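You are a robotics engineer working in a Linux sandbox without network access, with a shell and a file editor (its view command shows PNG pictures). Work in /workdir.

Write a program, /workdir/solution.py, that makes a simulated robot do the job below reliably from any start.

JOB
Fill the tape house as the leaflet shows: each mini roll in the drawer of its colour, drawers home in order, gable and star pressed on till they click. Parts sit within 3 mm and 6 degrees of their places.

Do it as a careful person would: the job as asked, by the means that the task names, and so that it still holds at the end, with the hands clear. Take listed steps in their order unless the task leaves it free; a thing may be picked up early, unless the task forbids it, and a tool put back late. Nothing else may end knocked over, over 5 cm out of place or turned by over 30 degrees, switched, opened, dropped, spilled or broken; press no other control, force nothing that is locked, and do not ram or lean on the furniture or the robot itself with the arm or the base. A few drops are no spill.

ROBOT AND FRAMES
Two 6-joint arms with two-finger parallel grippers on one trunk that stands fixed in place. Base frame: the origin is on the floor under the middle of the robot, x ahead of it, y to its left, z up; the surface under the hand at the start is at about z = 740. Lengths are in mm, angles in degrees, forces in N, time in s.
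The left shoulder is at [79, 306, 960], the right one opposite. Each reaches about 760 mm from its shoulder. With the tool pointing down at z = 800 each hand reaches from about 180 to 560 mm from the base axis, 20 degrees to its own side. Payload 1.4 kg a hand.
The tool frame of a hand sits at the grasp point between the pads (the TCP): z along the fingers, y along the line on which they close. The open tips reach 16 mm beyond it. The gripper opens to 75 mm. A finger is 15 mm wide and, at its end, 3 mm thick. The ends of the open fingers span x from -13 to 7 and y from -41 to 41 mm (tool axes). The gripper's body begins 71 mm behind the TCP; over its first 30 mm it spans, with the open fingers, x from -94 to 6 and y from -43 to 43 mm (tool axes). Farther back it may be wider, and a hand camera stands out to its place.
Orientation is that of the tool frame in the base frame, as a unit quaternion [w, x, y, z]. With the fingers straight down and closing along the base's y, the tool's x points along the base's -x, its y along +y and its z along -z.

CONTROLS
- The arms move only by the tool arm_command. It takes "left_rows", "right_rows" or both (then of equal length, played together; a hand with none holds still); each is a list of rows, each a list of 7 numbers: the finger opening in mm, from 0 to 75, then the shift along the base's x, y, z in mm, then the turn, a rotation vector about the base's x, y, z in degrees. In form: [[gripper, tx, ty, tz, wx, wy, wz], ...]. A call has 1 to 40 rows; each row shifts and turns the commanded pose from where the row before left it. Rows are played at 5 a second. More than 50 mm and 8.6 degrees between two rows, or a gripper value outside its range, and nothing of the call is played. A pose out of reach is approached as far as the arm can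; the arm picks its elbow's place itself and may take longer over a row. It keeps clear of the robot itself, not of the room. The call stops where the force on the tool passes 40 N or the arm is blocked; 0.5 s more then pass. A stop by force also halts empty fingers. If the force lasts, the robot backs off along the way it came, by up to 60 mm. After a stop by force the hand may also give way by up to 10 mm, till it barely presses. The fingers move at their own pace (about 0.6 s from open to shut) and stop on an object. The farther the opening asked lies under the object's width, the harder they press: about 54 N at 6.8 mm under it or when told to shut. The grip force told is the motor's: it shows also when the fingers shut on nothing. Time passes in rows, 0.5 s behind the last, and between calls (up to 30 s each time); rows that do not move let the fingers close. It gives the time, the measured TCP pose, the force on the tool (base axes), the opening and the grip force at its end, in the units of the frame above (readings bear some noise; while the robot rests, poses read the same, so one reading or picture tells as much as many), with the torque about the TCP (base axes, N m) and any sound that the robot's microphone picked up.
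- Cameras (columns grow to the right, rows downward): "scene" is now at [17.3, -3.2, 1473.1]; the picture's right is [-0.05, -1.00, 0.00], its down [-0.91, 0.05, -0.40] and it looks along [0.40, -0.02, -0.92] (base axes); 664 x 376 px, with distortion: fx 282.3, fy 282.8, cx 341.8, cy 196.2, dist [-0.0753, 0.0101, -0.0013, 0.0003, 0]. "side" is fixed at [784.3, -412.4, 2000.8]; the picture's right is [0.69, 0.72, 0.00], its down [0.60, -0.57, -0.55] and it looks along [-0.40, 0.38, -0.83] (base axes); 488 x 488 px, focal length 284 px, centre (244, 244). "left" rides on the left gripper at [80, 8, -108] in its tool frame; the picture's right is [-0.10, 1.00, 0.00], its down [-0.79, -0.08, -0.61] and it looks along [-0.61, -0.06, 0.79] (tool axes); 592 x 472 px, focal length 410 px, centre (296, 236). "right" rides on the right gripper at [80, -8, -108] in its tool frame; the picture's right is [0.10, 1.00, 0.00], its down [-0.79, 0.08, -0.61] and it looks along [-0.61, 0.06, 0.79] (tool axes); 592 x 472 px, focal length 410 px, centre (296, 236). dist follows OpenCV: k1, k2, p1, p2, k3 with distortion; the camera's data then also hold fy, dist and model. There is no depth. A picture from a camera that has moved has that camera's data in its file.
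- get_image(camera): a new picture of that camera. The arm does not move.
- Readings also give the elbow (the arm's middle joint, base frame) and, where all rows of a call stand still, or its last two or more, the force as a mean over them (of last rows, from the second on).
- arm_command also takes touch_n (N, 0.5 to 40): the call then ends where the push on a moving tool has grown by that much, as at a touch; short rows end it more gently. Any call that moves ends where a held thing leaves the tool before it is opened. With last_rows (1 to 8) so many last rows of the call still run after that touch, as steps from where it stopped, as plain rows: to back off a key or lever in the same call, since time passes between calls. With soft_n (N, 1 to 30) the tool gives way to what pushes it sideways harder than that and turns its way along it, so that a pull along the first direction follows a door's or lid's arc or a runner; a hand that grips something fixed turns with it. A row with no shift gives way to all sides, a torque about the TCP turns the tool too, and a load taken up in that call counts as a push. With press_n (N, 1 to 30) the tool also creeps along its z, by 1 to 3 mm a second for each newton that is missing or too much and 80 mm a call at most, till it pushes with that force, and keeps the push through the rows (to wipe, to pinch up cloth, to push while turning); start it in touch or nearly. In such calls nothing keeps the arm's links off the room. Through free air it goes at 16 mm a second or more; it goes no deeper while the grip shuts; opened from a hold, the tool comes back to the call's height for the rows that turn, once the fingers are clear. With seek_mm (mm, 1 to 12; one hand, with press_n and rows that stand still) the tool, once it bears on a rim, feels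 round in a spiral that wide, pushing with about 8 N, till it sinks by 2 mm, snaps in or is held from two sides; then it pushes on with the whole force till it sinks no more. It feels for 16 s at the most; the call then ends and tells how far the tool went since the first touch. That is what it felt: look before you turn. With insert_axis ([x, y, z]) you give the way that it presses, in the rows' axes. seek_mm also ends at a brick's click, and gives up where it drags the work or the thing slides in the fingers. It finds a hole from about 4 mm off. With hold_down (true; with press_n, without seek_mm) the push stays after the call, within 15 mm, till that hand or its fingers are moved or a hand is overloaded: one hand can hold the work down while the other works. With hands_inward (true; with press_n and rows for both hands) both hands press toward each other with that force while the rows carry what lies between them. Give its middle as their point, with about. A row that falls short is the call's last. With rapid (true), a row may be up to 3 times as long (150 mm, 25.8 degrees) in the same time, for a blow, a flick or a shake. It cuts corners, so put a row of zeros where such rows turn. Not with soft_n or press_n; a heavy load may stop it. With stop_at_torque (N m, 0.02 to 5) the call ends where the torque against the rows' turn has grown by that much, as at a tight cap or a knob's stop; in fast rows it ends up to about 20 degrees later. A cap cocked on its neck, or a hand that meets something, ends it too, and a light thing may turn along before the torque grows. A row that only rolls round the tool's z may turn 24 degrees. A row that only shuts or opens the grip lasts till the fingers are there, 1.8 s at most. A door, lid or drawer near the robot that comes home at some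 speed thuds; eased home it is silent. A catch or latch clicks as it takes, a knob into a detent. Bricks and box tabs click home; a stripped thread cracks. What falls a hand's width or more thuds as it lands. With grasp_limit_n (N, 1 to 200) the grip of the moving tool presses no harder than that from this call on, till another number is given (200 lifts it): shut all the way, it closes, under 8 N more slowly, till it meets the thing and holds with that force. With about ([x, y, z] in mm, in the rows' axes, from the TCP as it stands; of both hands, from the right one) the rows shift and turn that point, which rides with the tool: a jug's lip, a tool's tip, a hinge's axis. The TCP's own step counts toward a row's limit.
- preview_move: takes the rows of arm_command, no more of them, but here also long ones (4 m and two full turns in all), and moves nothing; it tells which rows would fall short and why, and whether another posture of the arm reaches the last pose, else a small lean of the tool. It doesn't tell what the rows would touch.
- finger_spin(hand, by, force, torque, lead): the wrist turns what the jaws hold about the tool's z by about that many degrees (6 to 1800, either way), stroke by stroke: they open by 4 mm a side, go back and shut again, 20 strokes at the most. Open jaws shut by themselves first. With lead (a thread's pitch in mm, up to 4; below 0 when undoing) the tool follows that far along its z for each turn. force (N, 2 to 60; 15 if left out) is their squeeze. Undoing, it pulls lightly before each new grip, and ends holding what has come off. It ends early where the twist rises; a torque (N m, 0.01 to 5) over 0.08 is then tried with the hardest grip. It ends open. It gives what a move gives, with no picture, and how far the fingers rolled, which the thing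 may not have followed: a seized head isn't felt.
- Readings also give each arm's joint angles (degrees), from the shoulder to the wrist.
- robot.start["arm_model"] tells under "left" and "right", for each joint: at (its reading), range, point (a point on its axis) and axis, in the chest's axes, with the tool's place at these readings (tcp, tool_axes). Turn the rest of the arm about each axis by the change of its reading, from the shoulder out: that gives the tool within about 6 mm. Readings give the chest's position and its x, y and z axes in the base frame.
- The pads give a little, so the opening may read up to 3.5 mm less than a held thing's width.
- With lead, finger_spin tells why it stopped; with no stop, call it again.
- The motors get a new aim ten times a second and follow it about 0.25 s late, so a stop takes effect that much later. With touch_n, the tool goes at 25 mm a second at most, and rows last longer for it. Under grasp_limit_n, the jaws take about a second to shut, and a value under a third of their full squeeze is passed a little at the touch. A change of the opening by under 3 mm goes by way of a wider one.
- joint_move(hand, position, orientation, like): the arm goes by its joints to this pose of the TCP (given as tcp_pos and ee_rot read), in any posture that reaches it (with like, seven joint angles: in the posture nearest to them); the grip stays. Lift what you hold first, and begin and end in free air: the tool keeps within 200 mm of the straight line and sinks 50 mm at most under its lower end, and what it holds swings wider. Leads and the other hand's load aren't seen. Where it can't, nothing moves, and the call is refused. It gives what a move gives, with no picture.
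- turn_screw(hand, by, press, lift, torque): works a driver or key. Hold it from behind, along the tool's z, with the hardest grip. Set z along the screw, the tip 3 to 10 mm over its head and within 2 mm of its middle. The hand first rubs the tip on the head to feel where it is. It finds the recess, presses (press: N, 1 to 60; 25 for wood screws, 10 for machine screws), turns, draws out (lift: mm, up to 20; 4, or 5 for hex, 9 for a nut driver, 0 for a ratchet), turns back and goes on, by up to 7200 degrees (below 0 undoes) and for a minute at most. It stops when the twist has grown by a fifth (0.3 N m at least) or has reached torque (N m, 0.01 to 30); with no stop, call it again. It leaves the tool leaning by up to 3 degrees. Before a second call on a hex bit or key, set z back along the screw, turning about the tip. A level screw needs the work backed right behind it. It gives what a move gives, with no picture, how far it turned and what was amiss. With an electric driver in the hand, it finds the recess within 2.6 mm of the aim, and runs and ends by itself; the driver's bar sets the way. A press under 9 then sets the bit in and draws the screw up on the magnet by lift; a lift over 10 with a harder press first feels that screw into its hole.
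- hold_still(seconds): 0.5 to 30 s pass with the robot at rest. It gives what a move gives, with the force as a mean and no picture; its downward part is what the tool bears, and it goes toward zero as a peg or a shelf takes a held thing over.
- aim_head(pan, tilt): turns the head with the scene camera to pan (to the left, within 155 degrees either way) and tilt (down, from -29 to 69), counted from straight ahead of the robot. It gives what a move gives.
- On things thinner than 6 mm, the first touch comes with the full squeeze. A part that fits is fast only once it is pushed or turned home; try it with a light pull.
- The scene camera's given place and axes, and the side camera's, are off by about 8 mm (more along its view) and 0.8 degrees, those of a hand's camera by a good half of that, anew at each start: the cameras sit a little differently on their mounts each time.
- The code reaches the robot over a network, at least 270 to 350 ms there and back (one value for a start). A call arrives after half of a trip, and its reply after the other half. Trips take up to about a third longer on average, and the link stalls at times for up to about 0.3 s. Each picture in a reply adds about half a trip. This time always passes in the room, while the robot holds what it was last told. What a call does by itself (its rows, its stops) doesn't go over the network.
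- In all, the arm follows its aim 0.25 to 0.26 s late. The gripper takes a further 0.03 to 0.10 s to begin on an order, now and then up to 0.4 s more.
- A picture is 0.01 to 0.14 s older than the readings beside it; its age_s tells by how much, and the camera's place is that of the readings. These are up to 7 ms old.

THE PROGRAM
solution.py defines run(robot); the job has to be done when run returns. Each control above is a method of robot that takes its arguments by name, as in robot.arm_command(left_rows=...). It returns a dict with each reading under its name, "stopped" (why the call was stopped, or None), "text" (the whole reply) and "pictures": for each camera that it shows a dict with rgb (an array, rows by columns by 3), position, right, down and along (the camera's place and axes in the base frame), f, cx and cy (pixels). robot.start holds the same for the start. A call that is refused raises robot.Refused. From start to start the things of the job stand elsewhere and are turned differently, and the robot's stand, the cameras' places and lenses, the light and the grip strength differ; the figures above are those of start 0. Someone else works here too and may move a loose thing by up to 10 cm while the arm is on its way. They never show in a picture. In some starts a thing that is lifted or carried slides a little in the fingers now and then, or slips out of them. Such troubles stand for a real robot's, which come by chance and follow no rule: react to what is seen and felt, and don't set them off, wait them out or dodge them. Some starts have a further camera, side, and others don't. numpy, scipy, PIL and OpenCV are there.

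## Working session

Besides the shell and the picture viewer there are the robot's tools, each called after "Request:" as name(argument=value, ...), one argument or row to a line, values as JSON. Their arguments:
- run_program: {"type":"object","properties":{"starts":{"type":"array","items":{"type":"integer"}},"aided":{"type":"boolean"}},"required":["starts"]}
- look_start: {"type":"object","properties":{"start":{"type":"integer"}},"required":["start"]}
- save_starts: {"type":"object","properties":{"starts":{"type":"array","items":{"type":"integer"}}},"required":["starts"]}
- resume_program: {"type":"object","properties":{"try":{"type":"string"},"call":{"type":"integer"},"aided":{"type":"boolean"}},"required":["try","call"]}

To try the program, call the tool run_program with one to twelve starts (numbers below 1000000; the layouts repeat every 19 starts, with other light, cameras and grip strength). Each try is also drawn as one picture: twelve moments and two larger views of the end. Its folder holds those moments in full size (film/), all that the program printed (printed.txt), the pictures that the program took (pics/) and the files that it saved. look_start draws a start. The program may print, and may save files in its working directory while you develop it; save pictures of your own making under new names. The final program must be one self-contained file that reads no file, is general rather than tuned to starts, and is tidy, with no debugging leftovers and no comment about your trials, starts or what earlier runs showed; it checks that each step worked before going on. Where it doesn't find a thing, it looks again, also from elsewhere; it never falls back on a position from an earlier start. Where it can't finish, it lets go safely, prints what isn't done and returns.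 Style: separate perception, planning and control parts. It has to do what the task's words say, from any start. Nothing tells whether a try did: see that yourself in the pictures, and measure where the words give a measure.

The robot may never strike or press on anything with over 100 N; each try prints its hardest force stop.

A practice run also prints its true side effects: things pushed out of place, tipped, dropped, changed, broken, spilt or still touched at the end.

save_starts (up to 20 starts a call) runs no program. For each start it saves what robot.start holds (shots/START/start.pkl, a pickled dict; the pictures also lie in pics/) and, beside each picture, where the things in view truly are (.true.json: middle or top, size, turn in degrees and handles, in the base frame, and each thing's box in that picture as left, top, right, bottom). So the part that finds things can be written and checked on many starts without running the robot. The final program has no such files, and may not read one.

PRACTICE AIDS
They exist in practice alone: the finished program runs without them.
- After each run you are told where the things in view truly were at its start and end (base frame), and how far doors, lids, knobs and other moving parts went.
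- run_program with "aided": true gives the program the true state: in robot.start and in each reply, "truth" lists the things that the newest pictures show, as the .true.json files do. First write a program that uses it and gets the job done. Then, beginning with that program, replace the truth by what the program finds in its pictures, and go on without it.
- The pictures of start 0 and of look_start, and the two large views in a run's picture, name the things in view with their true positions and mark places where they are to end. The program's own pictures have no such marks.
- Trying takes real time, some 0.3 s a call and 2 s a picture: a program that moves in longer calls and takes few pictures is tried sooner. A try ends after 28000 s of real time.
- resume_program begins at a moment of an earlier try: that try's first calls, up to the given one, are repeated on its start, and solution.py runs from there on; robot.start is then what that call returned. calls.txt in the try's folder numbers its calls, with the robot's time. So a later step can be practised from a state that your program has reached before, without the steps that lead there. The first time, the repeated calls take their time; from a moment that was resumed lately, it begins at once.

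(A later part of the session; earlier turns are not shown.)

```bash
cd /workdir/dev; awk -F'[][ ]' '$2>=138 && $2<=206' ../runs/022_start40/notes.txt | cut -c1-130 | grep -v "see .* m0$"; SC=0.6 COLS=4 python3 sh1.py ../runs/022_start40 144 148 165 167 170 197 199 204 >/dev/null
```

```text
[141 272]    str err [-0.1 -1.2 15.3 -0.3  0.2  0. ] w55.3 
[143 274]    str err [ 3.3 -3.1 14.9 -0.8 -0.8 -0.3] w55.6 
[144 274] clasp left orange roll Grasp(w35 tilt15)
[146 280] !! the fingers did not close on the orange roll as they should
[146 280] find orange roll
[148 283] stow red
[148 283] carry_out orange roll Move(left c37 w35 tilt0 tw0@0 -> [300. 275.] yaw30 [])
[148 283] pick left orange roll Grasp(w35 tilt0)
[151 292]    str err [ 0.1 -1.1 -3.9 -0.1  0.  -0.2] w55.1 
[153 294]    nudge [ 0.7 -0.5 -4.7] -> [-0.7  0.3 -3.4] J [1, 2, 3, 4, 5, 6]
[154 294] clasp left orange roll Grasp(w35 tilt0)
[156 299]    str err [-1.1  0.9 -3.6  0.2  0.2  0. ] w33.8 
[157 299]    see orange roll 0.64/0.94 m0 [ 0.1  0.4 -1.   0.6 -0.1  0. ]
[157 299] set_down left
[160 305]    str err [-1.4 -0.6  1.8 -0.1  0.2 -0.1] w33.8 
[160 305] release left
[162 308]    str err [-0.8  1.7 -1.9 -0.   0.1 -0. ] w55.0 
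[163 308] carry_out red drawer Move(right c115 w60 tilt47 tw0@-6 -> [341.  -3.] yaw-1 [])
[163 308] pick right red drawer Grasp(w60 tilt47)
[168 323] !! the right arm stopped: stopped in row 12 (right hand): the force on the tool passed its limit at 40 N (the readings a
[168 323] stow red
[168 323] carry_out pink roll Move(right c56 w35 tilt30 tw0@2 -> [ 525. -500.] yaw0 [])
[168 323] pick right pink roll Grasp(w35 tilt30)
[172 330]    str err [-0.9  2.3  9.5 -0.3 -0.2  0.2] w55.1 
[174 333]    str err [ 2.2  0.8  7.7 -0.  -0.6  0. ] w55.1 
[176 335]    str err [-0.3  0.9 -5.2 -0.   0.2  0.1] w55.1 
[178 337]    str err [-1.  -0.3  2.9 -0.1 -0.2 -0. ] w55.1 
[180 339]    nudge [-0.5 -0.4  3.4] -> [ 2.1 -0.6  5.3] J [1, 2, 3, 4, 5, 6]
[181 339] clasp right pink roll Grasp(w35 tilt30)
[183 343]    str err [ 3.7 -0.9 10.8 -0.1 -0.6 -0. ] w33.9 
[184 343]    see pink roll 0.56/0.94 m0 [ 0.3 -0.   4.5 -0.1  0.6 -0. ]
[184 343] set_down right
[187 350]    str err [ 0.7  0.3  3.1  0.  -0.3  0. ] w33.9 
[187 350] release right
[189 352]    str err [-0.4 -0.1  2.1  0.1 -0.   0. ] w54.8 
[190 352] slide red drawer Move(right c610 w3 tilt51 tw0@-13 -> [ 585. -474.] yaw-86 [])
[193 360]    nudge [1.2 0.6 1.3] -> [ 1.   0.3 -0.1] J [1, 2, 3, 4, 5, 6]
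[195 362]    str err [ 1.9  1.   2.4 -0.1 -0.4  0.1] w12.8 
[197 364]    nudge [1.7 1.2 2.8] -> [1.5 0.9 1.2] J [1, 2, 3, 4, 5, 6]
[199 364] !! the red drawer does not show where it should
[199 364]    see red drawer None m7
[199 364] find red drawer
[201 368] stow red
[201 368] carry_out red drawer Move(right c107 w60 tilt47 tw0@-6 -> [341.  -2.] yaw-1 [])
[201 368] pick right red drawer Grasp(w60 tilt47)
[205 376] !! the right arm stopped: stopped in row 9 (right hand): the force on the tool passed its limit at 40 N (the readings ar
[205 376] stow red
[205 376] slide red drawer Move(right c610 w3 tilt51 tw0@-13 -> [ 585. -477.] yaw-82 [])
```

View /workdir/v/a.png

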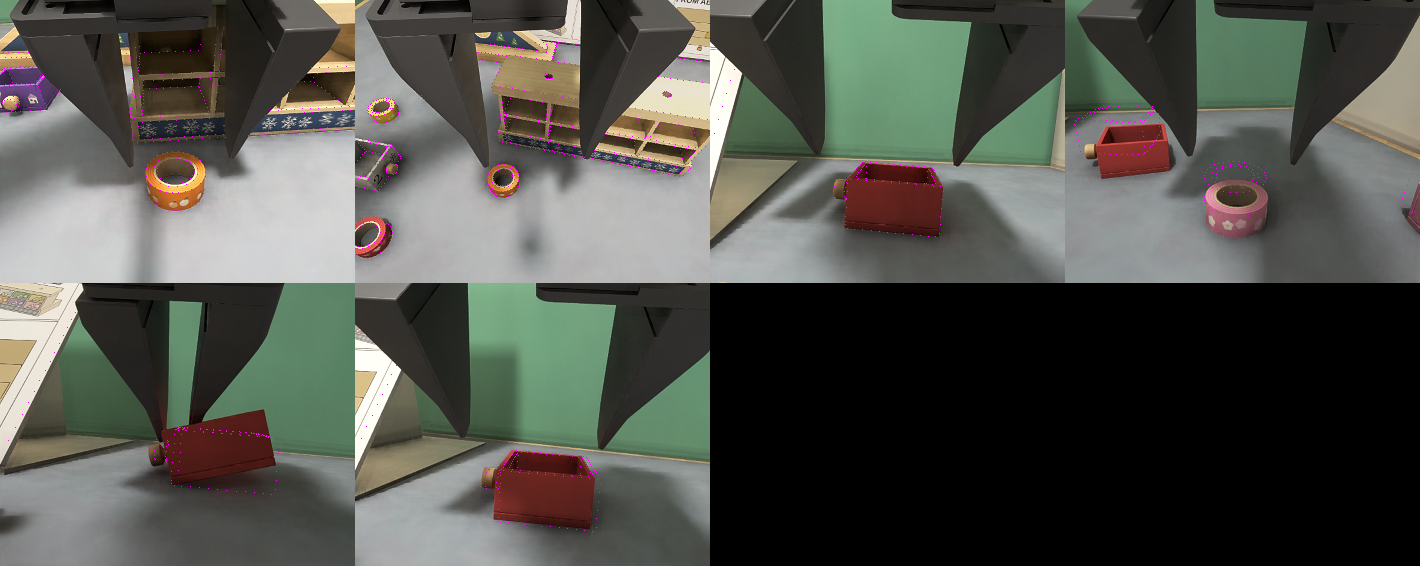

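```bash
cd /workdir/dev; cat > r8.py <<'E'
# r8.py run a b : joints, forces
from m2 import *
run=sys.argv[1];a,b=map(int,sys.argv[2:4]);L=logs(run);st=L[0][2];tc={}
for h in('left','right'):
    C=Chain(1 if h=='left' else -1,[0,0,960.]);q=C.sharpen(np.delete(st[h+'_joint angles'],2),st[h+'_tcp_pos'])
    tc[h]=C,inverse(camera_of(st['pictures'][h]))@C.tool(q)
for k in range(a,b+1):
    n,kw,d=L[k]
    if n=='arm_command':
        h='left' if 'left_rows' in kw else 'right';R=np.array(kw[h+'_rows'])
        print(k,h[0],len(R),'g%.0f'%R[-1,0],R[:,1:4].sum(0).round(1),'tcp',d[h+'_tcp_pos'],'J',np.delete(d[h+'_joint angles'],2),'F',d[h+'_ft_force'],d.get('heard',''))
    elif n=='get_image':
        h=kw['camera'];C,X=tc[h];T=camera_of(d['pictures'][h])@X;print(k,'   pic',T[:3,3].round(1))
E
python3 r8.py ../runs/022_start40 139 144; python3 r8.py ../runs/022_start40 166 187;  python3 r8.py ../runs/022_start47 215 221; grep -n "PALM\|WRIST\|FINGERS\b" src/20* 
```

```text
139 l 12 g55 [ 145.5 -254.2 -230.5] tcp [389.5, 90.8, 782.3] J [ 32.4  35.7 103.9  28.7  97.4  29.7] F [-3.6, 2.9, 0.7] 
140    pic [389.5  90.7 781.9]
141 l 4 g55 [ -5.1   4.2 -25.3] tcp [391.1, 90.1, 776.2] J [ 32.3  36.4 104.4  26.9  97.4  29.5] F [-5.8, 4.6, 12.0] 
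142    pic [391.1  89.8 776.3]
143 l 4 g55 [ 0.2  0.1 -2.7] tcp [394.3, 88.3, 775.3] J [ 32.3  36.4 104.7  25.4  97.4  29.2] F [-4.2, 2.3, 11.7] 
144    pic [394.7  88.1 775.2]
166    pic [ 740.7 -352.5  796.3]
167    pic [ 741.7 -352.6  798.9]
168 r 12 g75 [11.6 -9.8 26.6] tcp [726.7, -355.9, 762.4] J [-3.  84.3 24.4 27.3 98.1  4.1] F [10.9, -0.2, -1.9] 
169 r 7 g55 [-75.4 -84.4  13. ] tcp [657.4, -443.2, 787.5] J [-12.4  70.1  42.3  33.9  95.2   4.8] F [8.6, -1.6, -0.3] 
170    pic [ 656.  -443.1  786.5]
171    pic [ 654.1 -442.5  783.8]
172 r 7 g55 [5.5 5.5 6.7] tcp [659.5, -437.0, 798.7] J [-11.7  70.6  38.7  37.4  95.7   4.5] F [-8.4, 1.0, 0.8] 
173    pic [ 659.4 -437.   798.6]
174 r 3 g55 [ 3.  -7.1 -1.5] tcp [661.2, -440.8, 796.6] J [-12.1  71.5  37.5  37.5  95.2   4.7] F [-8.1, 2.2, 0.4] 
175    pic [ 661.1 -440.8  796.6]
176 r 3 g55 [-5.3 -2.6 -6.9] tcp [658.2, -441.4, 783.1] J [-12.1  72.3  38.6  36.3  95.4   4.4] F [4.1, -0.3, -0.2] 
177    pic [ 658.1 -441.   782.8]
178 r 3 g55 [  0.3   0.6 -20.1] tcp [658.1, -442.4, 770.3] J [-12.3  72.7  40.9  33.3  95.3   4.5] F [-8.1, 1.3, 0.9] 
179    pic [ 658.  -442.3  770.5]
180 r 3 g55 [ 3.3 -0.3  3. ] tcp [660.5, -442.6, 772.0] J [-12.3  72.8  40.5  33.2  95.4   5. ] F [-8.2, 2.1, 0.8] 
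181    pic [ 660.4 -442.6  772.1]
182 r 1 g0 [0. 0. 0.] tcp [661.7, -443.4, 771.9] J [-12.3  73.2  39.8  33.3  95.5   5.4] F [-8.7, 0.8, 0.1] 
183 r 3 g0 [ 7.5 -1.7 40.5] tcp [665.5, -444.3, 795.7] J [-12.3  72.4  36.2  37.   95.5   5.4] F [4.1, -1.2, -0.4] 
184    pic [ 665.4 -444.1  795.3]
185 r 11 g0 [-139.8  -58.3  -14. ] tcp [527.3, -502.5, 784.5] J [-23.2  43.4  95.4   6.4  89.5  -5. ] F [6.0, -1.9, -2.4] 
186    pic [ 527.2 -502.5  784.4]
187 r 4 g0 [ -5.7   2.1 -29.9] tcp [525.9, -502.8, 770.6] J [-23.3  45.2  95.8   4.6  89.3  -5.1] F [0.4, -0.1, 2.1] 
215 l 11 g55 [ 155.  -198.  -229.6] tcp [405.1, 150.6, 785.7] J [ 23.   31.  111.4  21.8  89.3   1.4] F [-2.4, 1.1, 1.1] 
216    pic [404.8 150.1 785.7]
217 l 5 g55 [ -7.4   0.4 -25.4] tcp [404.8, 148.2, 774.3] J [ 23.1  32.3 112.5  18.8  89.1   1.6] F [-3.8, 3.9, 11.5] 
218    pic [404.7 147.9 774.1]
219 l 4 g55 [ 2.4  5.4 -3.1] tcp [405.7, 149.6, 773.6] J [ 22.6  32.4 112.7  18.3  88.2   1. ] F [-4.0, 1.6, 11.6] 
220    pic [405.6 149.2 773.1]
221 l 1 g0 [0. 0. 0.] tcp [413.3, 145.0, 770.5] J [ 22.8  32.8 113.4  14.8  88.2   1. ] F [-5.7, 2.7, 8.4] 
109:FINGERS = {side: finger_shape(side) for side in (1, -1)}
110:PALM = Shape([box((-70, 8), (-58, 58), (-100, -58))], 20.0)
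111:WRIST = Shape([prism(circle(44, 8, (-44, 0)), 2, (-207, -80)), box((-15, 100), (-22, 22), (-137, -92))], 50.0)
116:    return [(PALM, tool), *((FINGERS[side], tool @ shift(y=side * opening / 2)) for side in FINGERS)]
```

```bash
cd /workdir/dev; sed -n 96,116p src/20*; cat > r9.py <<'E'
from replay import *
import lib
run=sys.argv[1];ns=[int(a) for a in sys.argv[2:]]
def setup(G):
    ob=G['World'].observe
    def observe(s,arm,pic,wanted=()):
        v=ob(s,arm,pic,wanted)
        if G['R'].n in ns:
            h=s.of(G['HOUSE'])[0];X=G['inverse'](arm.pose)@h.pose
            e=G['carry'](X,[(-3.5,y,94) for y in np.arange(-110,111,20.)]);print(G['R'].n,'open',arm.opening,'room',G['Space'](s,arm).room(arm.pose[None],arm.opening),'tcp z',arm.pose[2,3]-740);print(e[np.abs(e[:,1])<75].round().tolist())
        return v
    G['World'].observe=observe
G=replay(run,max(ns)+1,setup=setup,quiet=True)
E
python3 r9.py ../runs/022_start40 142 144 | grep -v "^Stopped\|^calls" & python3 r9.py ../runs/022_start47 218 220 | grep -v "^Stopped\|^calls"; wait
```

```text
                 lines=[(carry(place, shape.points), shape.directions) for shape, place in parts])


ROLL, DRAWER, HOUSE, GABLE, STAR = roll_shape(), drawer_shape(), house_shape(), gable_shape(), star_shape()
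HOLDER = Shape([box((-30, 30), (-125, 125), (0, 16))], 6.3)
BLOCK = Shape([box((-25, 25), (-30, 30), (0, 18))], 3.1)
FULL_HOLDER = joined((HOLDER, np.eye(4)), (GABLE, GABLE_IN_HOLDER))
FULL_BLOCK = joined((BLOCK, np.eye(4)), (STAR, STAR_IN_BLOCK))
STANDS = {FULL_HOLDER: (HOLDER, GABLE, GABLE_IN_HOLDER), FULL_BLOCK: (BLOCK, STAR, STAR_IN_BLOCK)}
LEAFLET = leaflet_shape()
SMALL = (ROLL, DRAWER)
NOUNS = {ROLL: "roll", DRAWER: "drawer", HOUSE: "house", GABLE: "gable", STAR: "star", HOLDER: "gable's rest",
         BLOCK: "star's block", LEAFLET: "leaflet"}
FINGERS = {side: finger_shape(side) for side in (1, -1)}
PALM = Shape([box((-70, 8), (-58, 58), (-100, -58))], 20.0)
WRIST = Shape([prism(circle(44, 8, (-44, 0)), 2, (-207, -80)), box((-15, 100), (-22, 22), (-137, -92))], 50.0)


def hand_parts(tool, opening):
    """The shapes of a gripper, each with its pose."""
    return [(PALM, tool), *((FINGERS[side], tool @ shift(y=side * opening / 2)) for side in FINGERS)]
142 open 55.3 room [9.6] tcp z 39.725358372892515
[[-60.0, -74.0, -40.0], [-60.0, -54.0, -40.0], [-60.0, -34.0, -40.0], [-60.0, -14.0, -40.0], [-60.0, 6.0, -40.0], [-60.0, 26.0, -40.0]]
144 open 55.6 room [6.8] tcp z 38.93851979253236
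[[-60.0, -73.0, -39.0], [-60.0, -53.0, -39.0], [-60.0, -33.0, -40.0], [-60.0, -13.0, -40.0], [-60.0, 7.0, -40.0], [-60.0, 27.0, -41.0]]
218 open 54.3 room [9.5] tcp z 36.714466230312496
[[-76.0, -68.0, -39.0], [-70.0, -49.0, -40.0], [-64.0, -30.0, -42.0], [-58.0, -11.0, -44.0]]
220 open 54.7 room [9.] tcp z 36.128535403998626
[[-76.0, -68.0, -38.0], [-70.0, -49.0, -40.0], [-63.0, -30.0, -42.0], [-57.0, -11.0, -44.0]]
```

```bash
cd /workdir/runs; for s in 38:547 44:609 50:550; do awk -F'[][ ]' -v b=${s#*:} '$2>b-42 && $2<=b+22' 022_start${s%:*}/notes.txt | grep "feel\|!!\|run" | cut -c1-90 | tail -17; echo; done; cat 022_start*/notes.txt | grep "feel (30\|push_home" | grep -B1 push_home | grep -v "^--" | paste - - | grep feel | awk '{print $(NF-1), $9}' | sort | awk '{a[$1]=a[$1]" "$2} END{for(k in a) print k,a[k]}'; grep -n "def finger_shape" -A12 ../dev/src/20*
```

```text
[507 873]    feel (5.0, 1.0, 4.5, 4.0) -> 1.5 [1.2 0.4]
[509 876]    feel (5.0, 1.0, -2.0, -1.0) -> 2.7 [-0.3  0.4]
[511 884]    feel (16.0, 0.35, -1.0, -0.5) -> 12.8 [-0.2  0.3]
[513 889]    feel (30.0, 0.0, 0.75, 0.5) -> 23.6 [0.4 0.8]
[523 908]    feel (5.0, 1.0, 4.5, 4.0) -> 2.9 [4.3 1.9]
[525 911]    feel (5.0, 1.0, -2.0, -1.0) -> 4.0 [-0.2  0.4]
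[527 919]    feel (16.0, 0.35, -1.0, -0.5) -> 14.3 [0.3 0.3]
[529 924]    feel (30.0, 0.0, 0.75, 0.5) -> 23.4 [0.2 0.9]
[539 944]    feel (5.0, 1.0, 4.5, 4.0) -> 5.2 [5.5 4. ]
[541 946]    feel (5.0, 1.0, -2.0, -1.0) -> 4.0 [-0.   0.5]
[543 954]    feel (16.0, 0.35, -1.0, -0.5) -> 14.0 [0.2 0.4]
[545 960]    feel (30.0, 0.0, 0.75, 0.5) -> 23.4 [0.2 0.8]
[547 963] !! the orange drawer catches on the house
[562 984] run
[568 992]    feel (5.0, 1.0, 4.5, 4.0) -> 4.8 [5.4 4.3]

[571 949]    feel (5.0, 1.0, 4.5, 4.0) -> 4.7 [3.7 4.6]
[573 952]    feel (5.0, 1.0, -2.0, -1.0) -> 4.8 [-0.   1.3]
[575 954]    feel (5.0, 1.0, -3.5, -1.75) -> 4.1 [0.1 1.9]
[577 957]    feel (5.0, 1.0, -5.0, -2.5) -> 5.3 [0.1 0.3]
[579 965]    feel (16.0, 0.35, -1.0, -0.5) -> 15.2 [-0.  -0.1]
[581 970]    feel (30.0, 0.0, 0.75, 0.5) -> 22.9 [0.1 0.8]
[589 987]    feel (5.0, 1.0, 4.5, 4.0) -> 5.4 [4.3 2.8]
[591 989]    feel (5.0, 1.0, -2.0, -1.0) -> 5.7 [0.1 0.2]
[593 997]    feel (16.0, 0.35, -1.0, -0.5) -> 15.9 [ 0.4 -0. ]
[595 1002]    feel (30.0, 0.0, 0.75, 0.5) -> 22.7 [0.7 0.7]
[601 1017]    feel (5.0, 1.0, 4.5, 4.0) -> 5.5 [5.5 3.1]
[603 1019]    feel (5.0, 1.0, -2.0, -1.0) -> 6.2 [0.1 0.1]
[605 1027]    feel (16.0, 0.35, -1.0, -0.5) -> 14.6 [0.4 0. ]
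[607 1032]    feel (30.0, 0.0, 0.75, 0.5) -> 22.3 [-0.1  0.6]
[609 1036] !! the orange drawer catches on the house
[631 1064] run

[510 894]    feel (5.0, 1.0, 4.5, 4.0) -> 3.3 [3.6 4.3]
[512 897]    feel (5.0, 1.0, -2.0, -1.0) -> 5.3 [0.2 0.5]
[514 905]    feel (16.0, 0.35, -1.0, -0.5) -> 13.0 [0.5 0.4]
[516 910]    feel (30.0, 0.0, 0.75, 0.5) -> 23.7 [0.3 0.4]
[524 928]    feel (5.0, 1.0, 4.5, 4.0) -> 4.2 [2.8 4.1]
[526 930]    feel (5.0, 1.0, -2.0, -1.0) -> 5.5 [0.3 0.5]
[528 938]    feel (16.0, 0.35, -1.0, -0.5) -> 13.3 [0.3 0.3]
[530 943]    feel (30.0, 0.0, 0.75, 0.5) -> 23.6 [0.1 0.5]
[542 965]    feel (5.0, 1.0, 4.5, 4.0) -> 3.7 [4.2 4.3]
[544 967]    feel (5.0, 1.0, -2.0, -1.0) -> 6.2 [0.1 0.5]
[546 975]    feel (16.0, 0.35, -1.0, -0.5) -> 14.1 [0.6 0.4]
[548 980]    feel (30.0, 0.0, 0.75, 0.5) -> 23.7 [0.1 0.4]
[550 984] !! the orange drawer catches on the house

orange  24.4 24.6 25.0 25.9 26.9
[0.5  1198] 418] 793]
[1.1  690]
[0.6  548]
purple  24.6 25.1 25.6 26.0 26.4
[1.3  967]
0.  522] 764]
red  28.1 28.8 29.4 29.5 29.5 29.6 29.6 30.1 30.6
[1.  847]
[0.9  1085] 1201] 292]
yellow  27.3 28.1 28.1 28.1 28.8 28.9 29.6
white  28.5 28.7 29.2 29.5 29.7 30.0 30.0 30.0 30.1
pink  24.4 26.4 26.6 27.5
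[0.1  1048] 643]
green  27.9 28.7 29.0 29.1 29.4 29.9 29.9 30.0 30.1
blue  24.0 24.2 25.3 25.5 25.7 26.2 28.7
[0.4  1283]
81:def finger_shape(side):
82-    """One finger, with its pad in the plane y = 0."""
83-    profile = ((16, -4.5, 1.5), (3, -17, 3.85), (-11, -27, 6.35), (-50, -55, 22.5), (-62, -64, 23))
84-    sections = [box((back, 7), (0, side * thickness), [z]) for z, back, thickness in profile]
85-    pad = box((-8, 7), (0, side * 3.2), [16])
86-    outer = [(7, side * thickness, z) for z, _, thickness in profile]
87-    lines = [stroke(outer[0], outer[2], 1.5), stroke(outer[2], outer[3], 2.0),
88-             stroke((7, 0.4 * side, 16), (7, 1.1 * side, 16), 0.15)]
89-    return Shape([np.vstack(sections[:3]), np.vstack(sections[2:])], lines=lines,
90-                 bulk=[np.vstack([pad, *sections[1:3]]), np.vstack(sections[2:])])
91-
92-
93-def joined(*parts):
```

```bash
cd /workdir/runs; for s in 52:168 52:689 55:359 55:591; do awk -F'[][ ]' -v b=${s#*:} '$2>b-13 && $2<=b+4' 022_start${s%:*}/notes.txt | cut -c1-120 | tail -14; echo; done; cat 022_start*/notes.txt | grep -c "drop_in"; cat 022_start*/notes.txt | grep -c "\] centre"
```

```text
[159 291]    nudge [ 2.5  2.4 -1.2] -> [ 0.9  1.1 -0.7] J [1, 2, 3, 4, 5, 6]
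[160 291]    see red drawer 0.59/0.76 m0 red roll 0.59/0.93 m0 [-1.5 -0.  -0.4 -0.   1.6 -0. ]
[161 293]    nudge [ 1.2  1.2 -0.5] -> [-0.8 -0.1 -1.9] J [1, 2, 3, 4, 5, 6]
[162 293]    see red drawer 0.62/0.75 m0 red roll 0.59/0.93 m0 [-1.5 -0.  -0.4 -0.   1.6 -0. ]
[163 296]    nudge [-0.9 -0.3 -1.8] -> [-1.4 -0.1 -0.7] J [1, 2, 3, 4, 5, 6]
[164 296]    see red drawer 0.60/0.77 m0 red roll 0.58/0.93 m0 [-1.6 -0.  -0.4 -0.   1.7 -0. ]
[165 298]    nudge [-1.4 -0.  -0.8] -> [-1.   1.  -2.2] J [1, 2, 3, 4, 5, 6]
[166 298]    see red drawer 0.57/0.75 m0 red roll 0.57/0.93 m0 [-1.7 -0.  -0.3 -0.   1.7 -0. ]
[167 300]    nudge [-1.2  0.9 -2.4] -> [ 0.7 -2.4  0.2] J [1, 2, 3, 4, 5, 6]
[168 300]    see red drawer 0.61/0.80 m0 red roll 0.55/0.93 m0 [-1.8 -0.  -0.3 -0.   1.7 -0. ]
[168 300] !! the red roll does not come over its drawer
[169 302] set_down left
[172 308]    str err [ 0.8 -1.   1.5 -0.4  0.1  0.1] w33.9 
[172 308] release left

[679 1222]    str err [ 1.6  0.9  0.9  0.1 -0.3  0. ] w47.2 
[680 1222]    see pink drawer 0.66/0.90 m0 [ 0.1  0.   1.3  0.  -0.3 -0. ]
[680 1222] set_down right
[683 1233]    str err [ 0.7  0.7  0.5  0.2 -0.2  0.1] w47.2 
[683 1233] release right
[685 1236]    str err [ 0.4  0.5  0.8  0.2 -0.2  0.1] w67.4 
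[686 1236]    see pink drawer 0.80/1.00 m0
[686 1236] pick right pink roll Grasp(w35 tilt30)
[689 1242] !! the pink roll does not show where it should
[689 1242]    see pink roll None m8
[689 1242] find pink roll
[691 1246] stow pink
[691 1246] pick right pink roll Grasp(w35 tilt30)
[693 1250]    see pink roll 0.41/1.00 m0

[348 591]    str err [ 0.3 -0.2  1.1 -0.1 -0.3  0. ] w47.7 
[349 591]    see green drawer 0.62/0.96 m0 [-0.4  0.  -0.9 -0.1  0.1  0. ]
[349 591] set_down right
[352 599]    str err [-1.5 -0.9 -0.1 -0.3  0.3 -0. ] w47.7 
[352 599] release right
[354 602]    str err [-0.8 -1.5 -0.7 -0.   0.1 -0.1] w67.7 
[355 602]    see green drawer 0.63/1.00 m0
[355 602] pick left green roll Grasp(w35 tilt0)
[359 610] !! the green roll does not show where it should
[359 610]    see green roll None m7
[359 610] find green roll
[363 617] stow green
[363 617] pick left green roll Grasp(w35 tilt0)

[581 991] set_down left
[584 998]    str err [ 0.8  1.1  0.6 -0.1 -0.1  0.2] w47.6 
[584 998] release left
[586 1001]    str err [ 1.9  1.2  0.1 -0.  -0.1  0.1] w67.9 
[587 1001]    see purple drawer 0.66/1.00 m0
[587 1001] carry_out purple roll Move(right c68 w35 tilt40 tw0@0 -> [ 525. -275.] yaw0 [])
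[587 1001] pick right purple roll Grasp(w35 tilt40)
[591 1010] !! the purple roll does not show where it should
[591 1010]    see purple roll None m5
[591 1010] find purple roll
[593 1013] stow purple
[593 1013] carry_out purple roll Move(right c75 w35 tilt40 tw0@2 -> [ 525. -275.] yaw0 [])
[593 1013] pick right purple roll Grasp(w35 tilt40)
[595 1016]    see purple roll 0.63/1.00 m0

74
8
```

```bash
cd /workdir/dev; python3 - <<'E'
from m2 import *
L=logs('../runs/022_start52')
for k in range(44,53):
    d=L[k][2];T=d.get('truth') or [];T=T if isinstance(T,list) else sum(T.values(),[])
    p=np.array(L[44][2]['left_tcp_pos'])
    print(k,L[k][0],[(t['centre'],t.get('yaw')) for t in T if t['name']=='mini roll' and np.linalg.norm(t['centre'][:2]-p[:2])<40],d.get('left_tcp_pos'),d.get('left_gripper_width'),d.get('left_grip_force'),d.get('t'),d.get('heard'))
E
sed -n 1,200p p1.py | head -30; python3 p1.py | tail -40
```

```text
44 arm_command [([551.0, 116.0, 747.0], 116.0)] [548.0, 116.0, 770.3] 54.8 1.1 90.3 None
45 get_image [([551.0, 116.0, 747.0], 116.0)] None None None None None
46 arm_command [([546.0, 116.0, 747.0], 119.0)] [549.2, 117.7, 772.6] 17.7 0.1 93.5 None
47 arm_command [([546.0, 116.0, 747.0], 119.0)] [548.0, 113.3, 780.8] 54.7 0.0 97.1 None
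48 get_image [([546.0, 116.0, 747.0], 119.0)] None None None None None
49 arm_command [([546.0, 116.0, 747.0], 119.0)] [547.7, 115.0, 772.3] 55.2 0.9 99.6 None
50 get_image [([546.0, 116.0, 747.0], 119.0)] None None None None None
51 arm_command [([546.0, 116.0, 747.0], 119.0)] [547.0, 113.4, 771.2] 55.2 0.2 102.0 None
52 get_image [([546.0, 116.0, 747.0], 119.0)] None None None None None
import mock,types,numpy as np,sys
for L in range(19):
    G=mock.build(L,'e16.py',seed=0);g=types.SimpleNamespace(**G)
    W=g.World();A=[g.Arm(None,h,W) for h in('left','right')];K=g.survey(W)
    for t in W.things:
        if t.shape in g.SMALL:
            d=min((t.pose[:2,3]-a.chain.shoulder[:2] for a in A),key=np.linalg.norm);r=np.linalg.norm(d)
            ig=[x for x in W.things if x.shape not in g.SMALL and x.shape is not g.LEAFLET]
            free=any(g.takeable(W,a,t.pose,g.GRASPS[t.shape],ig) for a in A)
            if not free or not g.handy(W,K[g.HOUSE],t):
                w=g.plan_way(W,t) if not g.graspable(W,t) else None
                print('L%d'%L,g.NOUNS[t.shape],t.pose[:2,3].round(),'r%.0f'%r,'rel yaw %.0f'%g.wrap(g.yaw_of(t.pose)-np.degrees(np.arctan2(d[1],d[0]))) if t.shape is g.DRAWER else '','free' if free else 'FAR','now' if g.graspable(W,t) else 'blocked by %s'%(w and w[0]))
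L0 roll [585.  64.] r576  free now
L1 drawer [ 744. -495.] r711 rel yaw -73 FAR blocked by house
L2 drawer [758. 275.] r699 rel yaw -73 FAR blocked by gable's rest
L3 drawer [753. 201.] r700 rel yaw 13 FAR blocked by house
L5 drawer [ 669. -512.] r645 rel yaw -136 FAR blocked by house
L6 drawer [709.  81.] r685 rel yaw 101 FAR blocked by star's block
L8 roll [576. -45.] r575  free now
L8 drawer [ 610. -189.] r561 rel yaw -44 free blocked by house
L8 roll [ 754. -282.] r694  FAR blocked by house
L8 roll [ 749. -465.] r708  FAR blocked by house
L9 drawer [781. 223.] r725 rel yaw 17 FAR blocked by gable's rest
L9 roll [ 790. -317.] r731  FAR blocked by house
L10 roll [645.  15.] r651  free now
L12 drawer [638.  85.] r617 rel yaw -158 free blocked by house
L13 drawer [783. 349.] r725 rel yaw -18 FAR blocked by gable's rest
L15 roll [571.  67.] r562  free now
L15 roll [764. 320.] r704  FAR blocked by gable's rest
L15 drawer [791. 230.] r735 rel yaw -159 FAR blocked by gable's rest
L16 drawer [636.   2.] r648 rel yaw -104 free now
L17 drawer [648.  85.] r626 rel yaw -67 free blocked by house
L17 drawer [804. 301.] r744 rel yaw 61 FAR blocked by None
```

```bash
cd /workdir/dev; ./e <<'E'
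sub('20','''    pad = box((-8, 7), (0, side * 3.2), [16])
''','''    solid = [box((1.03 * z - 21, 7), (0, side * thickness), [z]) for z, _, thickness in profile[1:]]
    pad = box((-8, 7), (0, side * 3.2), [16])
''')
sub('20','bulk=[np.vstack([pad, *sections[1:3]]), np.vstack(sections[2:])])','bulk=[np.vstack([pad, *solid[:2]]), np.vstack(solid[1:])])')
sub('20','"""One finger, with its pad in the plane y = 0."""','"""One finger, with its pad in the plane y = 0. Its bulk runs straight from its tip to the gripper\'s far corner."""')
cut('60','    def blind(self, tools):','def to_polar','''    def blind(self, tools, heights=0.0):
        """Whether something tall hides the fingers' place at each tool pose from the camera, raised by some height."""
        tips = carry(tools, [(0, 0, 10)])
        eyes = carry(shift(z=heights) @ tools, [self.arm.mount[:3, 3]])
        sight = eyes + (tips - eyes) * np.linspace(0, 0.73, 9)[:, None]
        return np.any([np.zeros(len(tools)), *((room_among([part], sight) < 8) & (room_among([part], tips) > 2)
                                               for part in self.obstacles if part[0] in (HOUSE, GABLE))], axis=0)


''')
sub('64','''    the hand may pull back meanwhile, to keep it off what stands behind.
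''','''    the hand may pull back meanwhile, to keep it off what stands behind. A grasp may need some bend in the elbow,
    and a free sight of the thing from some height.
''')
sub('64','''    pull: float = 0.0

''','''    pull: float = 0.0
    bend: float = 0.0
    sight: float = 1000.0

''')
sub('64','''def drawer_grasps():''','''def small_grasp(seat, width, lift, cost=0.0):
    return Grasp(seat, width, lift, cost, bend=30.0, sight=lift)


def drawer_grasps():''')
sub('64','yield Grasp(seat, 48.0, 32.0, tilt_cost(tilt) + back)','yield small_grasp(seat, 48.0, 32.0, tilt_cost(tilt) + back)')
sub('64','yield Grasp(pinch((-5.9','yield small_grasp(pinch((-5.9')
sub('64','ROLL: [Grasp(pinch','ROLL: [small_grasp(pinch')
sub('64','STOWING_GRASP = Grasp(','STOWING_GRASP = small_grasp(')
sub('64','fingertip((-32.7, 0, 0.3), 0, 48)','fingertip((-32.1, 0, 0.3), 0, 51)')
cut('64','GLIDES = (','ENTRY_YAW','')
sub('64','''def entering(cubby''','''def glides(cubby):
    """The later stages, in two moves. In the lower row, the fingers' backs meet the house's top sooner."""
    depth = 30.0 if cubby[2, 3] > 40 else 25.0
    return ((9.0, 0.85, -2.0, -1.0), (16.0, 0.35, -1.0, -0.5)), ((22.0, 0.1, 0.0, 0.0), (depth, 0.0, 0.75, 0.5))


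def entering(cubby''')
sub('64','''    lifts, openings = np.array([(grasp.lift, grasp.opening) for grasp in grasps]).T
    costs = strain(space.arm, tools) + 40.0 * space.blind(tools)
''','''    lifts, openings, bends, sights = np.array([(one.lift, one.opening, one.bend, one.sight) for one in grasps]).T
    costs = strain(space.arm, tools) + 40.0 * space.blind(tools)
    costs[(space.arm.solve(tools)[:, 2] < bends) | space.blind(tools, sights)] = np.inf
''')
sub('64','''def steps_around():
    angles, ways = grid(np.arange(0.0, 360.0, 15.0), (25.0, 45.0, 70.0, 100.0, 140.0, 190.0))''','''def steps_around(*lengths):
    angles, ways = grid(np.arange(0.0, 360.0, 15.0), lengths)''')
sub('64','goals = steps_around() @ roll.pose','goals = steps_around(25.0, 45.0, 70.0) @ roll.pose')
sub('64','goals = steps_around() @ drawer.pose','goals = steps_around(25.0, 45.0, 70.0, 100.0, 140.0) @ drawer.pose')
sub('64','''                yield Grasp(inverse(roll.pose) @ heading @ shift(-max(0.0, spare - 2)) @ tool, 0.0, 20.0, cost), goals''','''                seat = inverse(roll.pose) @ heading @ shift(-max(0.0, spare - 3)) @ tool
                yield Grasp(seat, 0.0, 20.0, cost, sight=0.0), goals''')
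sub('64','landing @ inverse(seat), opening - 3.0), goals','landing @ inverse(seat), opening - 3.0, sight=0.0), goals')
sub('66','(BEFORE_CUBBY, *GLIDES[0], *GLIDES[1])])','(BEFORE_CUBBY, *sum(glides(cubby), ()))])')
sub('75','for stages in GLIDES):','for stages in glides(self.cubby)):')
sub('75','''        if miss < tolerance or not left:''','''        if miss < tolerance * (1 + (tries - left) / 9) or not left:''')
sub('75','[drawer, roll], 1.2, tries=6, lever=8.0)','[drawer, roll], 1.15, tries=9, lever=8.0)')
sub('75','''    if grasp.width and not Space(arm.world, arm, [thing]).blind(arm.pose[None])[0]:
        settle(arm, tool, [thing], 2.0, tries=1)
''','''    try:
        if grasp.width and not Space(arm.world, arm, [thing]).blind(arm.pose[None])[0]:
            settle(arm, tool, [thing], 2.0, tries=1)
    except Trouble:
        rise(arm, grasp.lift)
        raise
''')
sub('75','''        arm.follow(tools, speed=40.0, touching=True)
''','''        climb = 3.0 * (thing.shape is ROLL) * np.linspace(0, 1, len(tools)) ** 0.5  # Bearing down would upend a roll.
        arm.follow(shift(z=climb) @ tools, speed=40.0, touching=True)
''')
sub('70','''        progress = np.r_[0.0, np.cumsum(np.maximum(ways, 5.5 * np.maximum(turns, swings)) + 1e-6)]
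''','''        slowing = (speed / (35.0 + 7.0 * (joints[1:, 2] - 21.0))).clip(1)  # A stretched arm sways.
        progress = np.r_[0.0, np.cumsum(slowing * np.maximum(ways, 5.5 * np.maximum(turns, swings)) + 1e-6)]
''')
sub('70','''        marks = np.cumsum(steps) / steps.sum() * progress[-1]
''','''        marks = np.cumsum(np.r_[steps, np.zeros(3 * (joints[-1, 2] < 40))]) / steps.sum() * progress[-1]
''')
sub('70','''self.aim_error.loosen(np.arange(6), floating(3.0, 0.6))''','''self.aim_error.loosen(np.arange(6), floating(5.0, 0.8))''')
cut('70','    def picture(self):','    def look(','''    def picture(self):
        """Takes a picture with the hand's camera, once the arm has come to rest."""
        for _ in range(5):
            before = self.pose
            reply = self.robot.get_image(camera=self.name)
            data = reply["pictures"][self.name]
            self.clicked |= "snap" in reply.get("heard", "")
            self.read(self.chain.solve(camera_of(data) @ self.tool_from_camera), self.opening)
            if np.linalg.norm((self.pose - before)[:3, 3]) < 3.5:
                break
            self.take(self.robot.hold_still(seconds=1.5))
        return Picture(data)

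''')
E
cat m6.py; sed -n 1,60p mock.py | cut -c1-220
```

```text
from replay import *
def setup(G):
    sv=G['survey']
    def survey(W):
        G['WW']=W;return sv(W)
    G['survey']=survey
G=replay(sys.argv[1],int(sys.argv[2]),src='/workdir/solution.py' if '-n' in sys.argv else None,setup=setup,quiet=True);W=G['WW']
print([G['NOUNS'].get(s,'full') for s in G['missing_shapes'](W)],W.rims)
for t in W.things: print(t,t.pose[:2,3].round(),round(G['yaw_of'](t.pose)),t.seen,t.missed,end='; ')
print([a.pose[:3,3] for a in W.arms])
# planning-level mock: python3 mock.py exp.py layouts... [-v] [-j seed]
import sys,glob,pickle,os,time,traceback,types
os.environ['OPENBLAS_NUM_THREADS']='1'
import numpy as np
def source(L):
    for p in('014','010','009','008'):
        f='/workdir/runs/%s_start%d/world.pkl'%(p,L)
        if os.path.exists(f): return f
SRC=''.join(open(f).read()+'\n\n' for f in sorted(glob.glob('/workdir/dev/src/*.py')))+open('/workdir/dev/rec.py').read()
def build(L,exp,verbose=False,seed=0):
    G={'__name__':'m'};src=SRC+open('/workdir/dev/'+exp).read();open('/tmp/mock_src%d.py'%os.getpid(),'w').write(src)
    exec(compile(src,'/tmp/mock_src%d.py'%os.getpid(),'exec'),G);g=types.SimpleNamespace(**G)
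    T,F,rims=pickle.load(open(source(L),'rb'));LOG=G['LOG']=[]
    def note(*a):
        if str(a[0]).startswith('   '): return
        LOG.append(' '.join(map(str,a)))
        if verbose: print('%.0f'%time.process_time(),LOG[-1])
    G['note']=note;G['print']=note;G['dump']=lambda*a:0
    A=g.Arm;rng=np.random.default_rng(seed)
    def init(s,robot,name,world):
        g.ArmModel.__init__(s,name,np.array([0,0,960.]),world.estimate);s.world=world;s.load=s.grasp=None;s.mishaps=[];s.grip=0;s.pending=0;s.robot=robot;s.force=np.zeros(3)
        if not seed: world.estimate.mean[s.slot]=F[len(world.arms)]
        s.read(s.chain.solve(g.upright(*s.chain.shoulder[:2],1010.,0)@g.shift(200.)@g.FINGERS_DOWN),0);s.aim=s.joints;world.arms.append(s)
    def follow(s,tools,speed=200,grip=None,**o):
        q=s.solve(tools)
        if g.slack(q).min()<0: raise g.Trouble('MOCK limit %s'%q[g.slack(q).argmin()])
        s.read(q[-1],s.opening if grip is None else grip);s.aim=s.joints;s.clicked=True;return {'text':'','heard':'snap','stopped':None}
    def set_grip(s,grip,**o): s.opening=grip or s.pending;s.pending=s.pending*bool(grip)
    def look(s,*w):
        for t in s.world.things: t.sighting=types.SimpleNamespace(support=1,share=1);t.missed=0
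    A.__init__,A.follow,A.set_grip,A.look=init,follow,set_grip,look
    A.check_aim=lambda *a:0;A.move=lambda s,q,*a,**k:s.read(q[-1],s.opening)
    A.play=lambda s,*a,**k:{'heard':'snap','stopped':None}
    g.Entry.lodge=lambda s:s.feel(g.NOSED_IN);g.Arm.press=lambda *a:{"text":"click"}
    cl=G['clasp']
    def clasp(arm,thing,grasp,*a): arm.pending=grasp.width;cl(arm,thing,grasp,*a)
    G['clasp']=clasp
    SH={'drawer':g.DRAWER,'roll':g.ROLL,'house':g.HOUSE,'gable':g.GABLE,'star':g.STAR,'holder':g.HOLDER,'block':g.BLOCK,'leaflet':g.LEAFLET,"gable's rest":g.HOLDER,"star's block":g.BLOCK}
    def survey(W):
        G['WW']=W;W.rims=rims;kit={};TT=list(T)
        if L==17: TT=[t for t in TT if t[1][0,3]<770 or t[0]!="drawer"];TT.append(('drawer',g.upright(801,296,740,61)@g.shift(6),2,'purple',0))
        common=g.shift(*rng.normal(size=2)*5*bool(seed))
        for n,P,seen,c,_ in TT:
            t=W.create(SH[n]);t.seen=seen;t.put_on_table(common@P@g.upright(*rng.normal(size=2)*2*bool(seed),0,rng.normal()*2*bool(seed)),g.sliding(1,1));t.name=n
            if t.shape in g.SMALL: t.name=None;t.tints=[] if isinstance(c,str) or c is None else [c];t.name=c if isinstance(c,str) else t.colour;kit[t.shape,t.name]=t
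            else: kit[t.shape]=t
        for sh in g.SMALL:   # old dumps: repair colours
            ts=[t for t in W.of(sh) if kit.get((sh,t.name)) is not t or t.name is None];cs=[c for c in g.COLOURS if (sh,c) not in kit]
            for t,c in zip(ts,cs): t.name=c;kit[sh,c]=t
        for st,p,seat in g.STANDS.values(): kit[p].put(kit[st],seat,g.floating(.1,.1))
        if g.LEAFLET not in kit: note('no leaflet')
        return kit
    G['survey']=survey
    return G
def one(a):
    L,exp,v,seed=a;t=time.process_time();G=build(L,exp,v,seed);err=''
    try: G['main'](types.SimpleNamespace(Refused=KeyError))
    except G['Trouble'] as e: err='TROUBLE '+str(e)
    except Exception: err=traceback.format_exc()[-700:]
    import top,cv2;cv2.imwrite('/tmp/top%d.png'%L,top.top(G,G['WW'],title='L%d %s'%(L,err[:70])))
```

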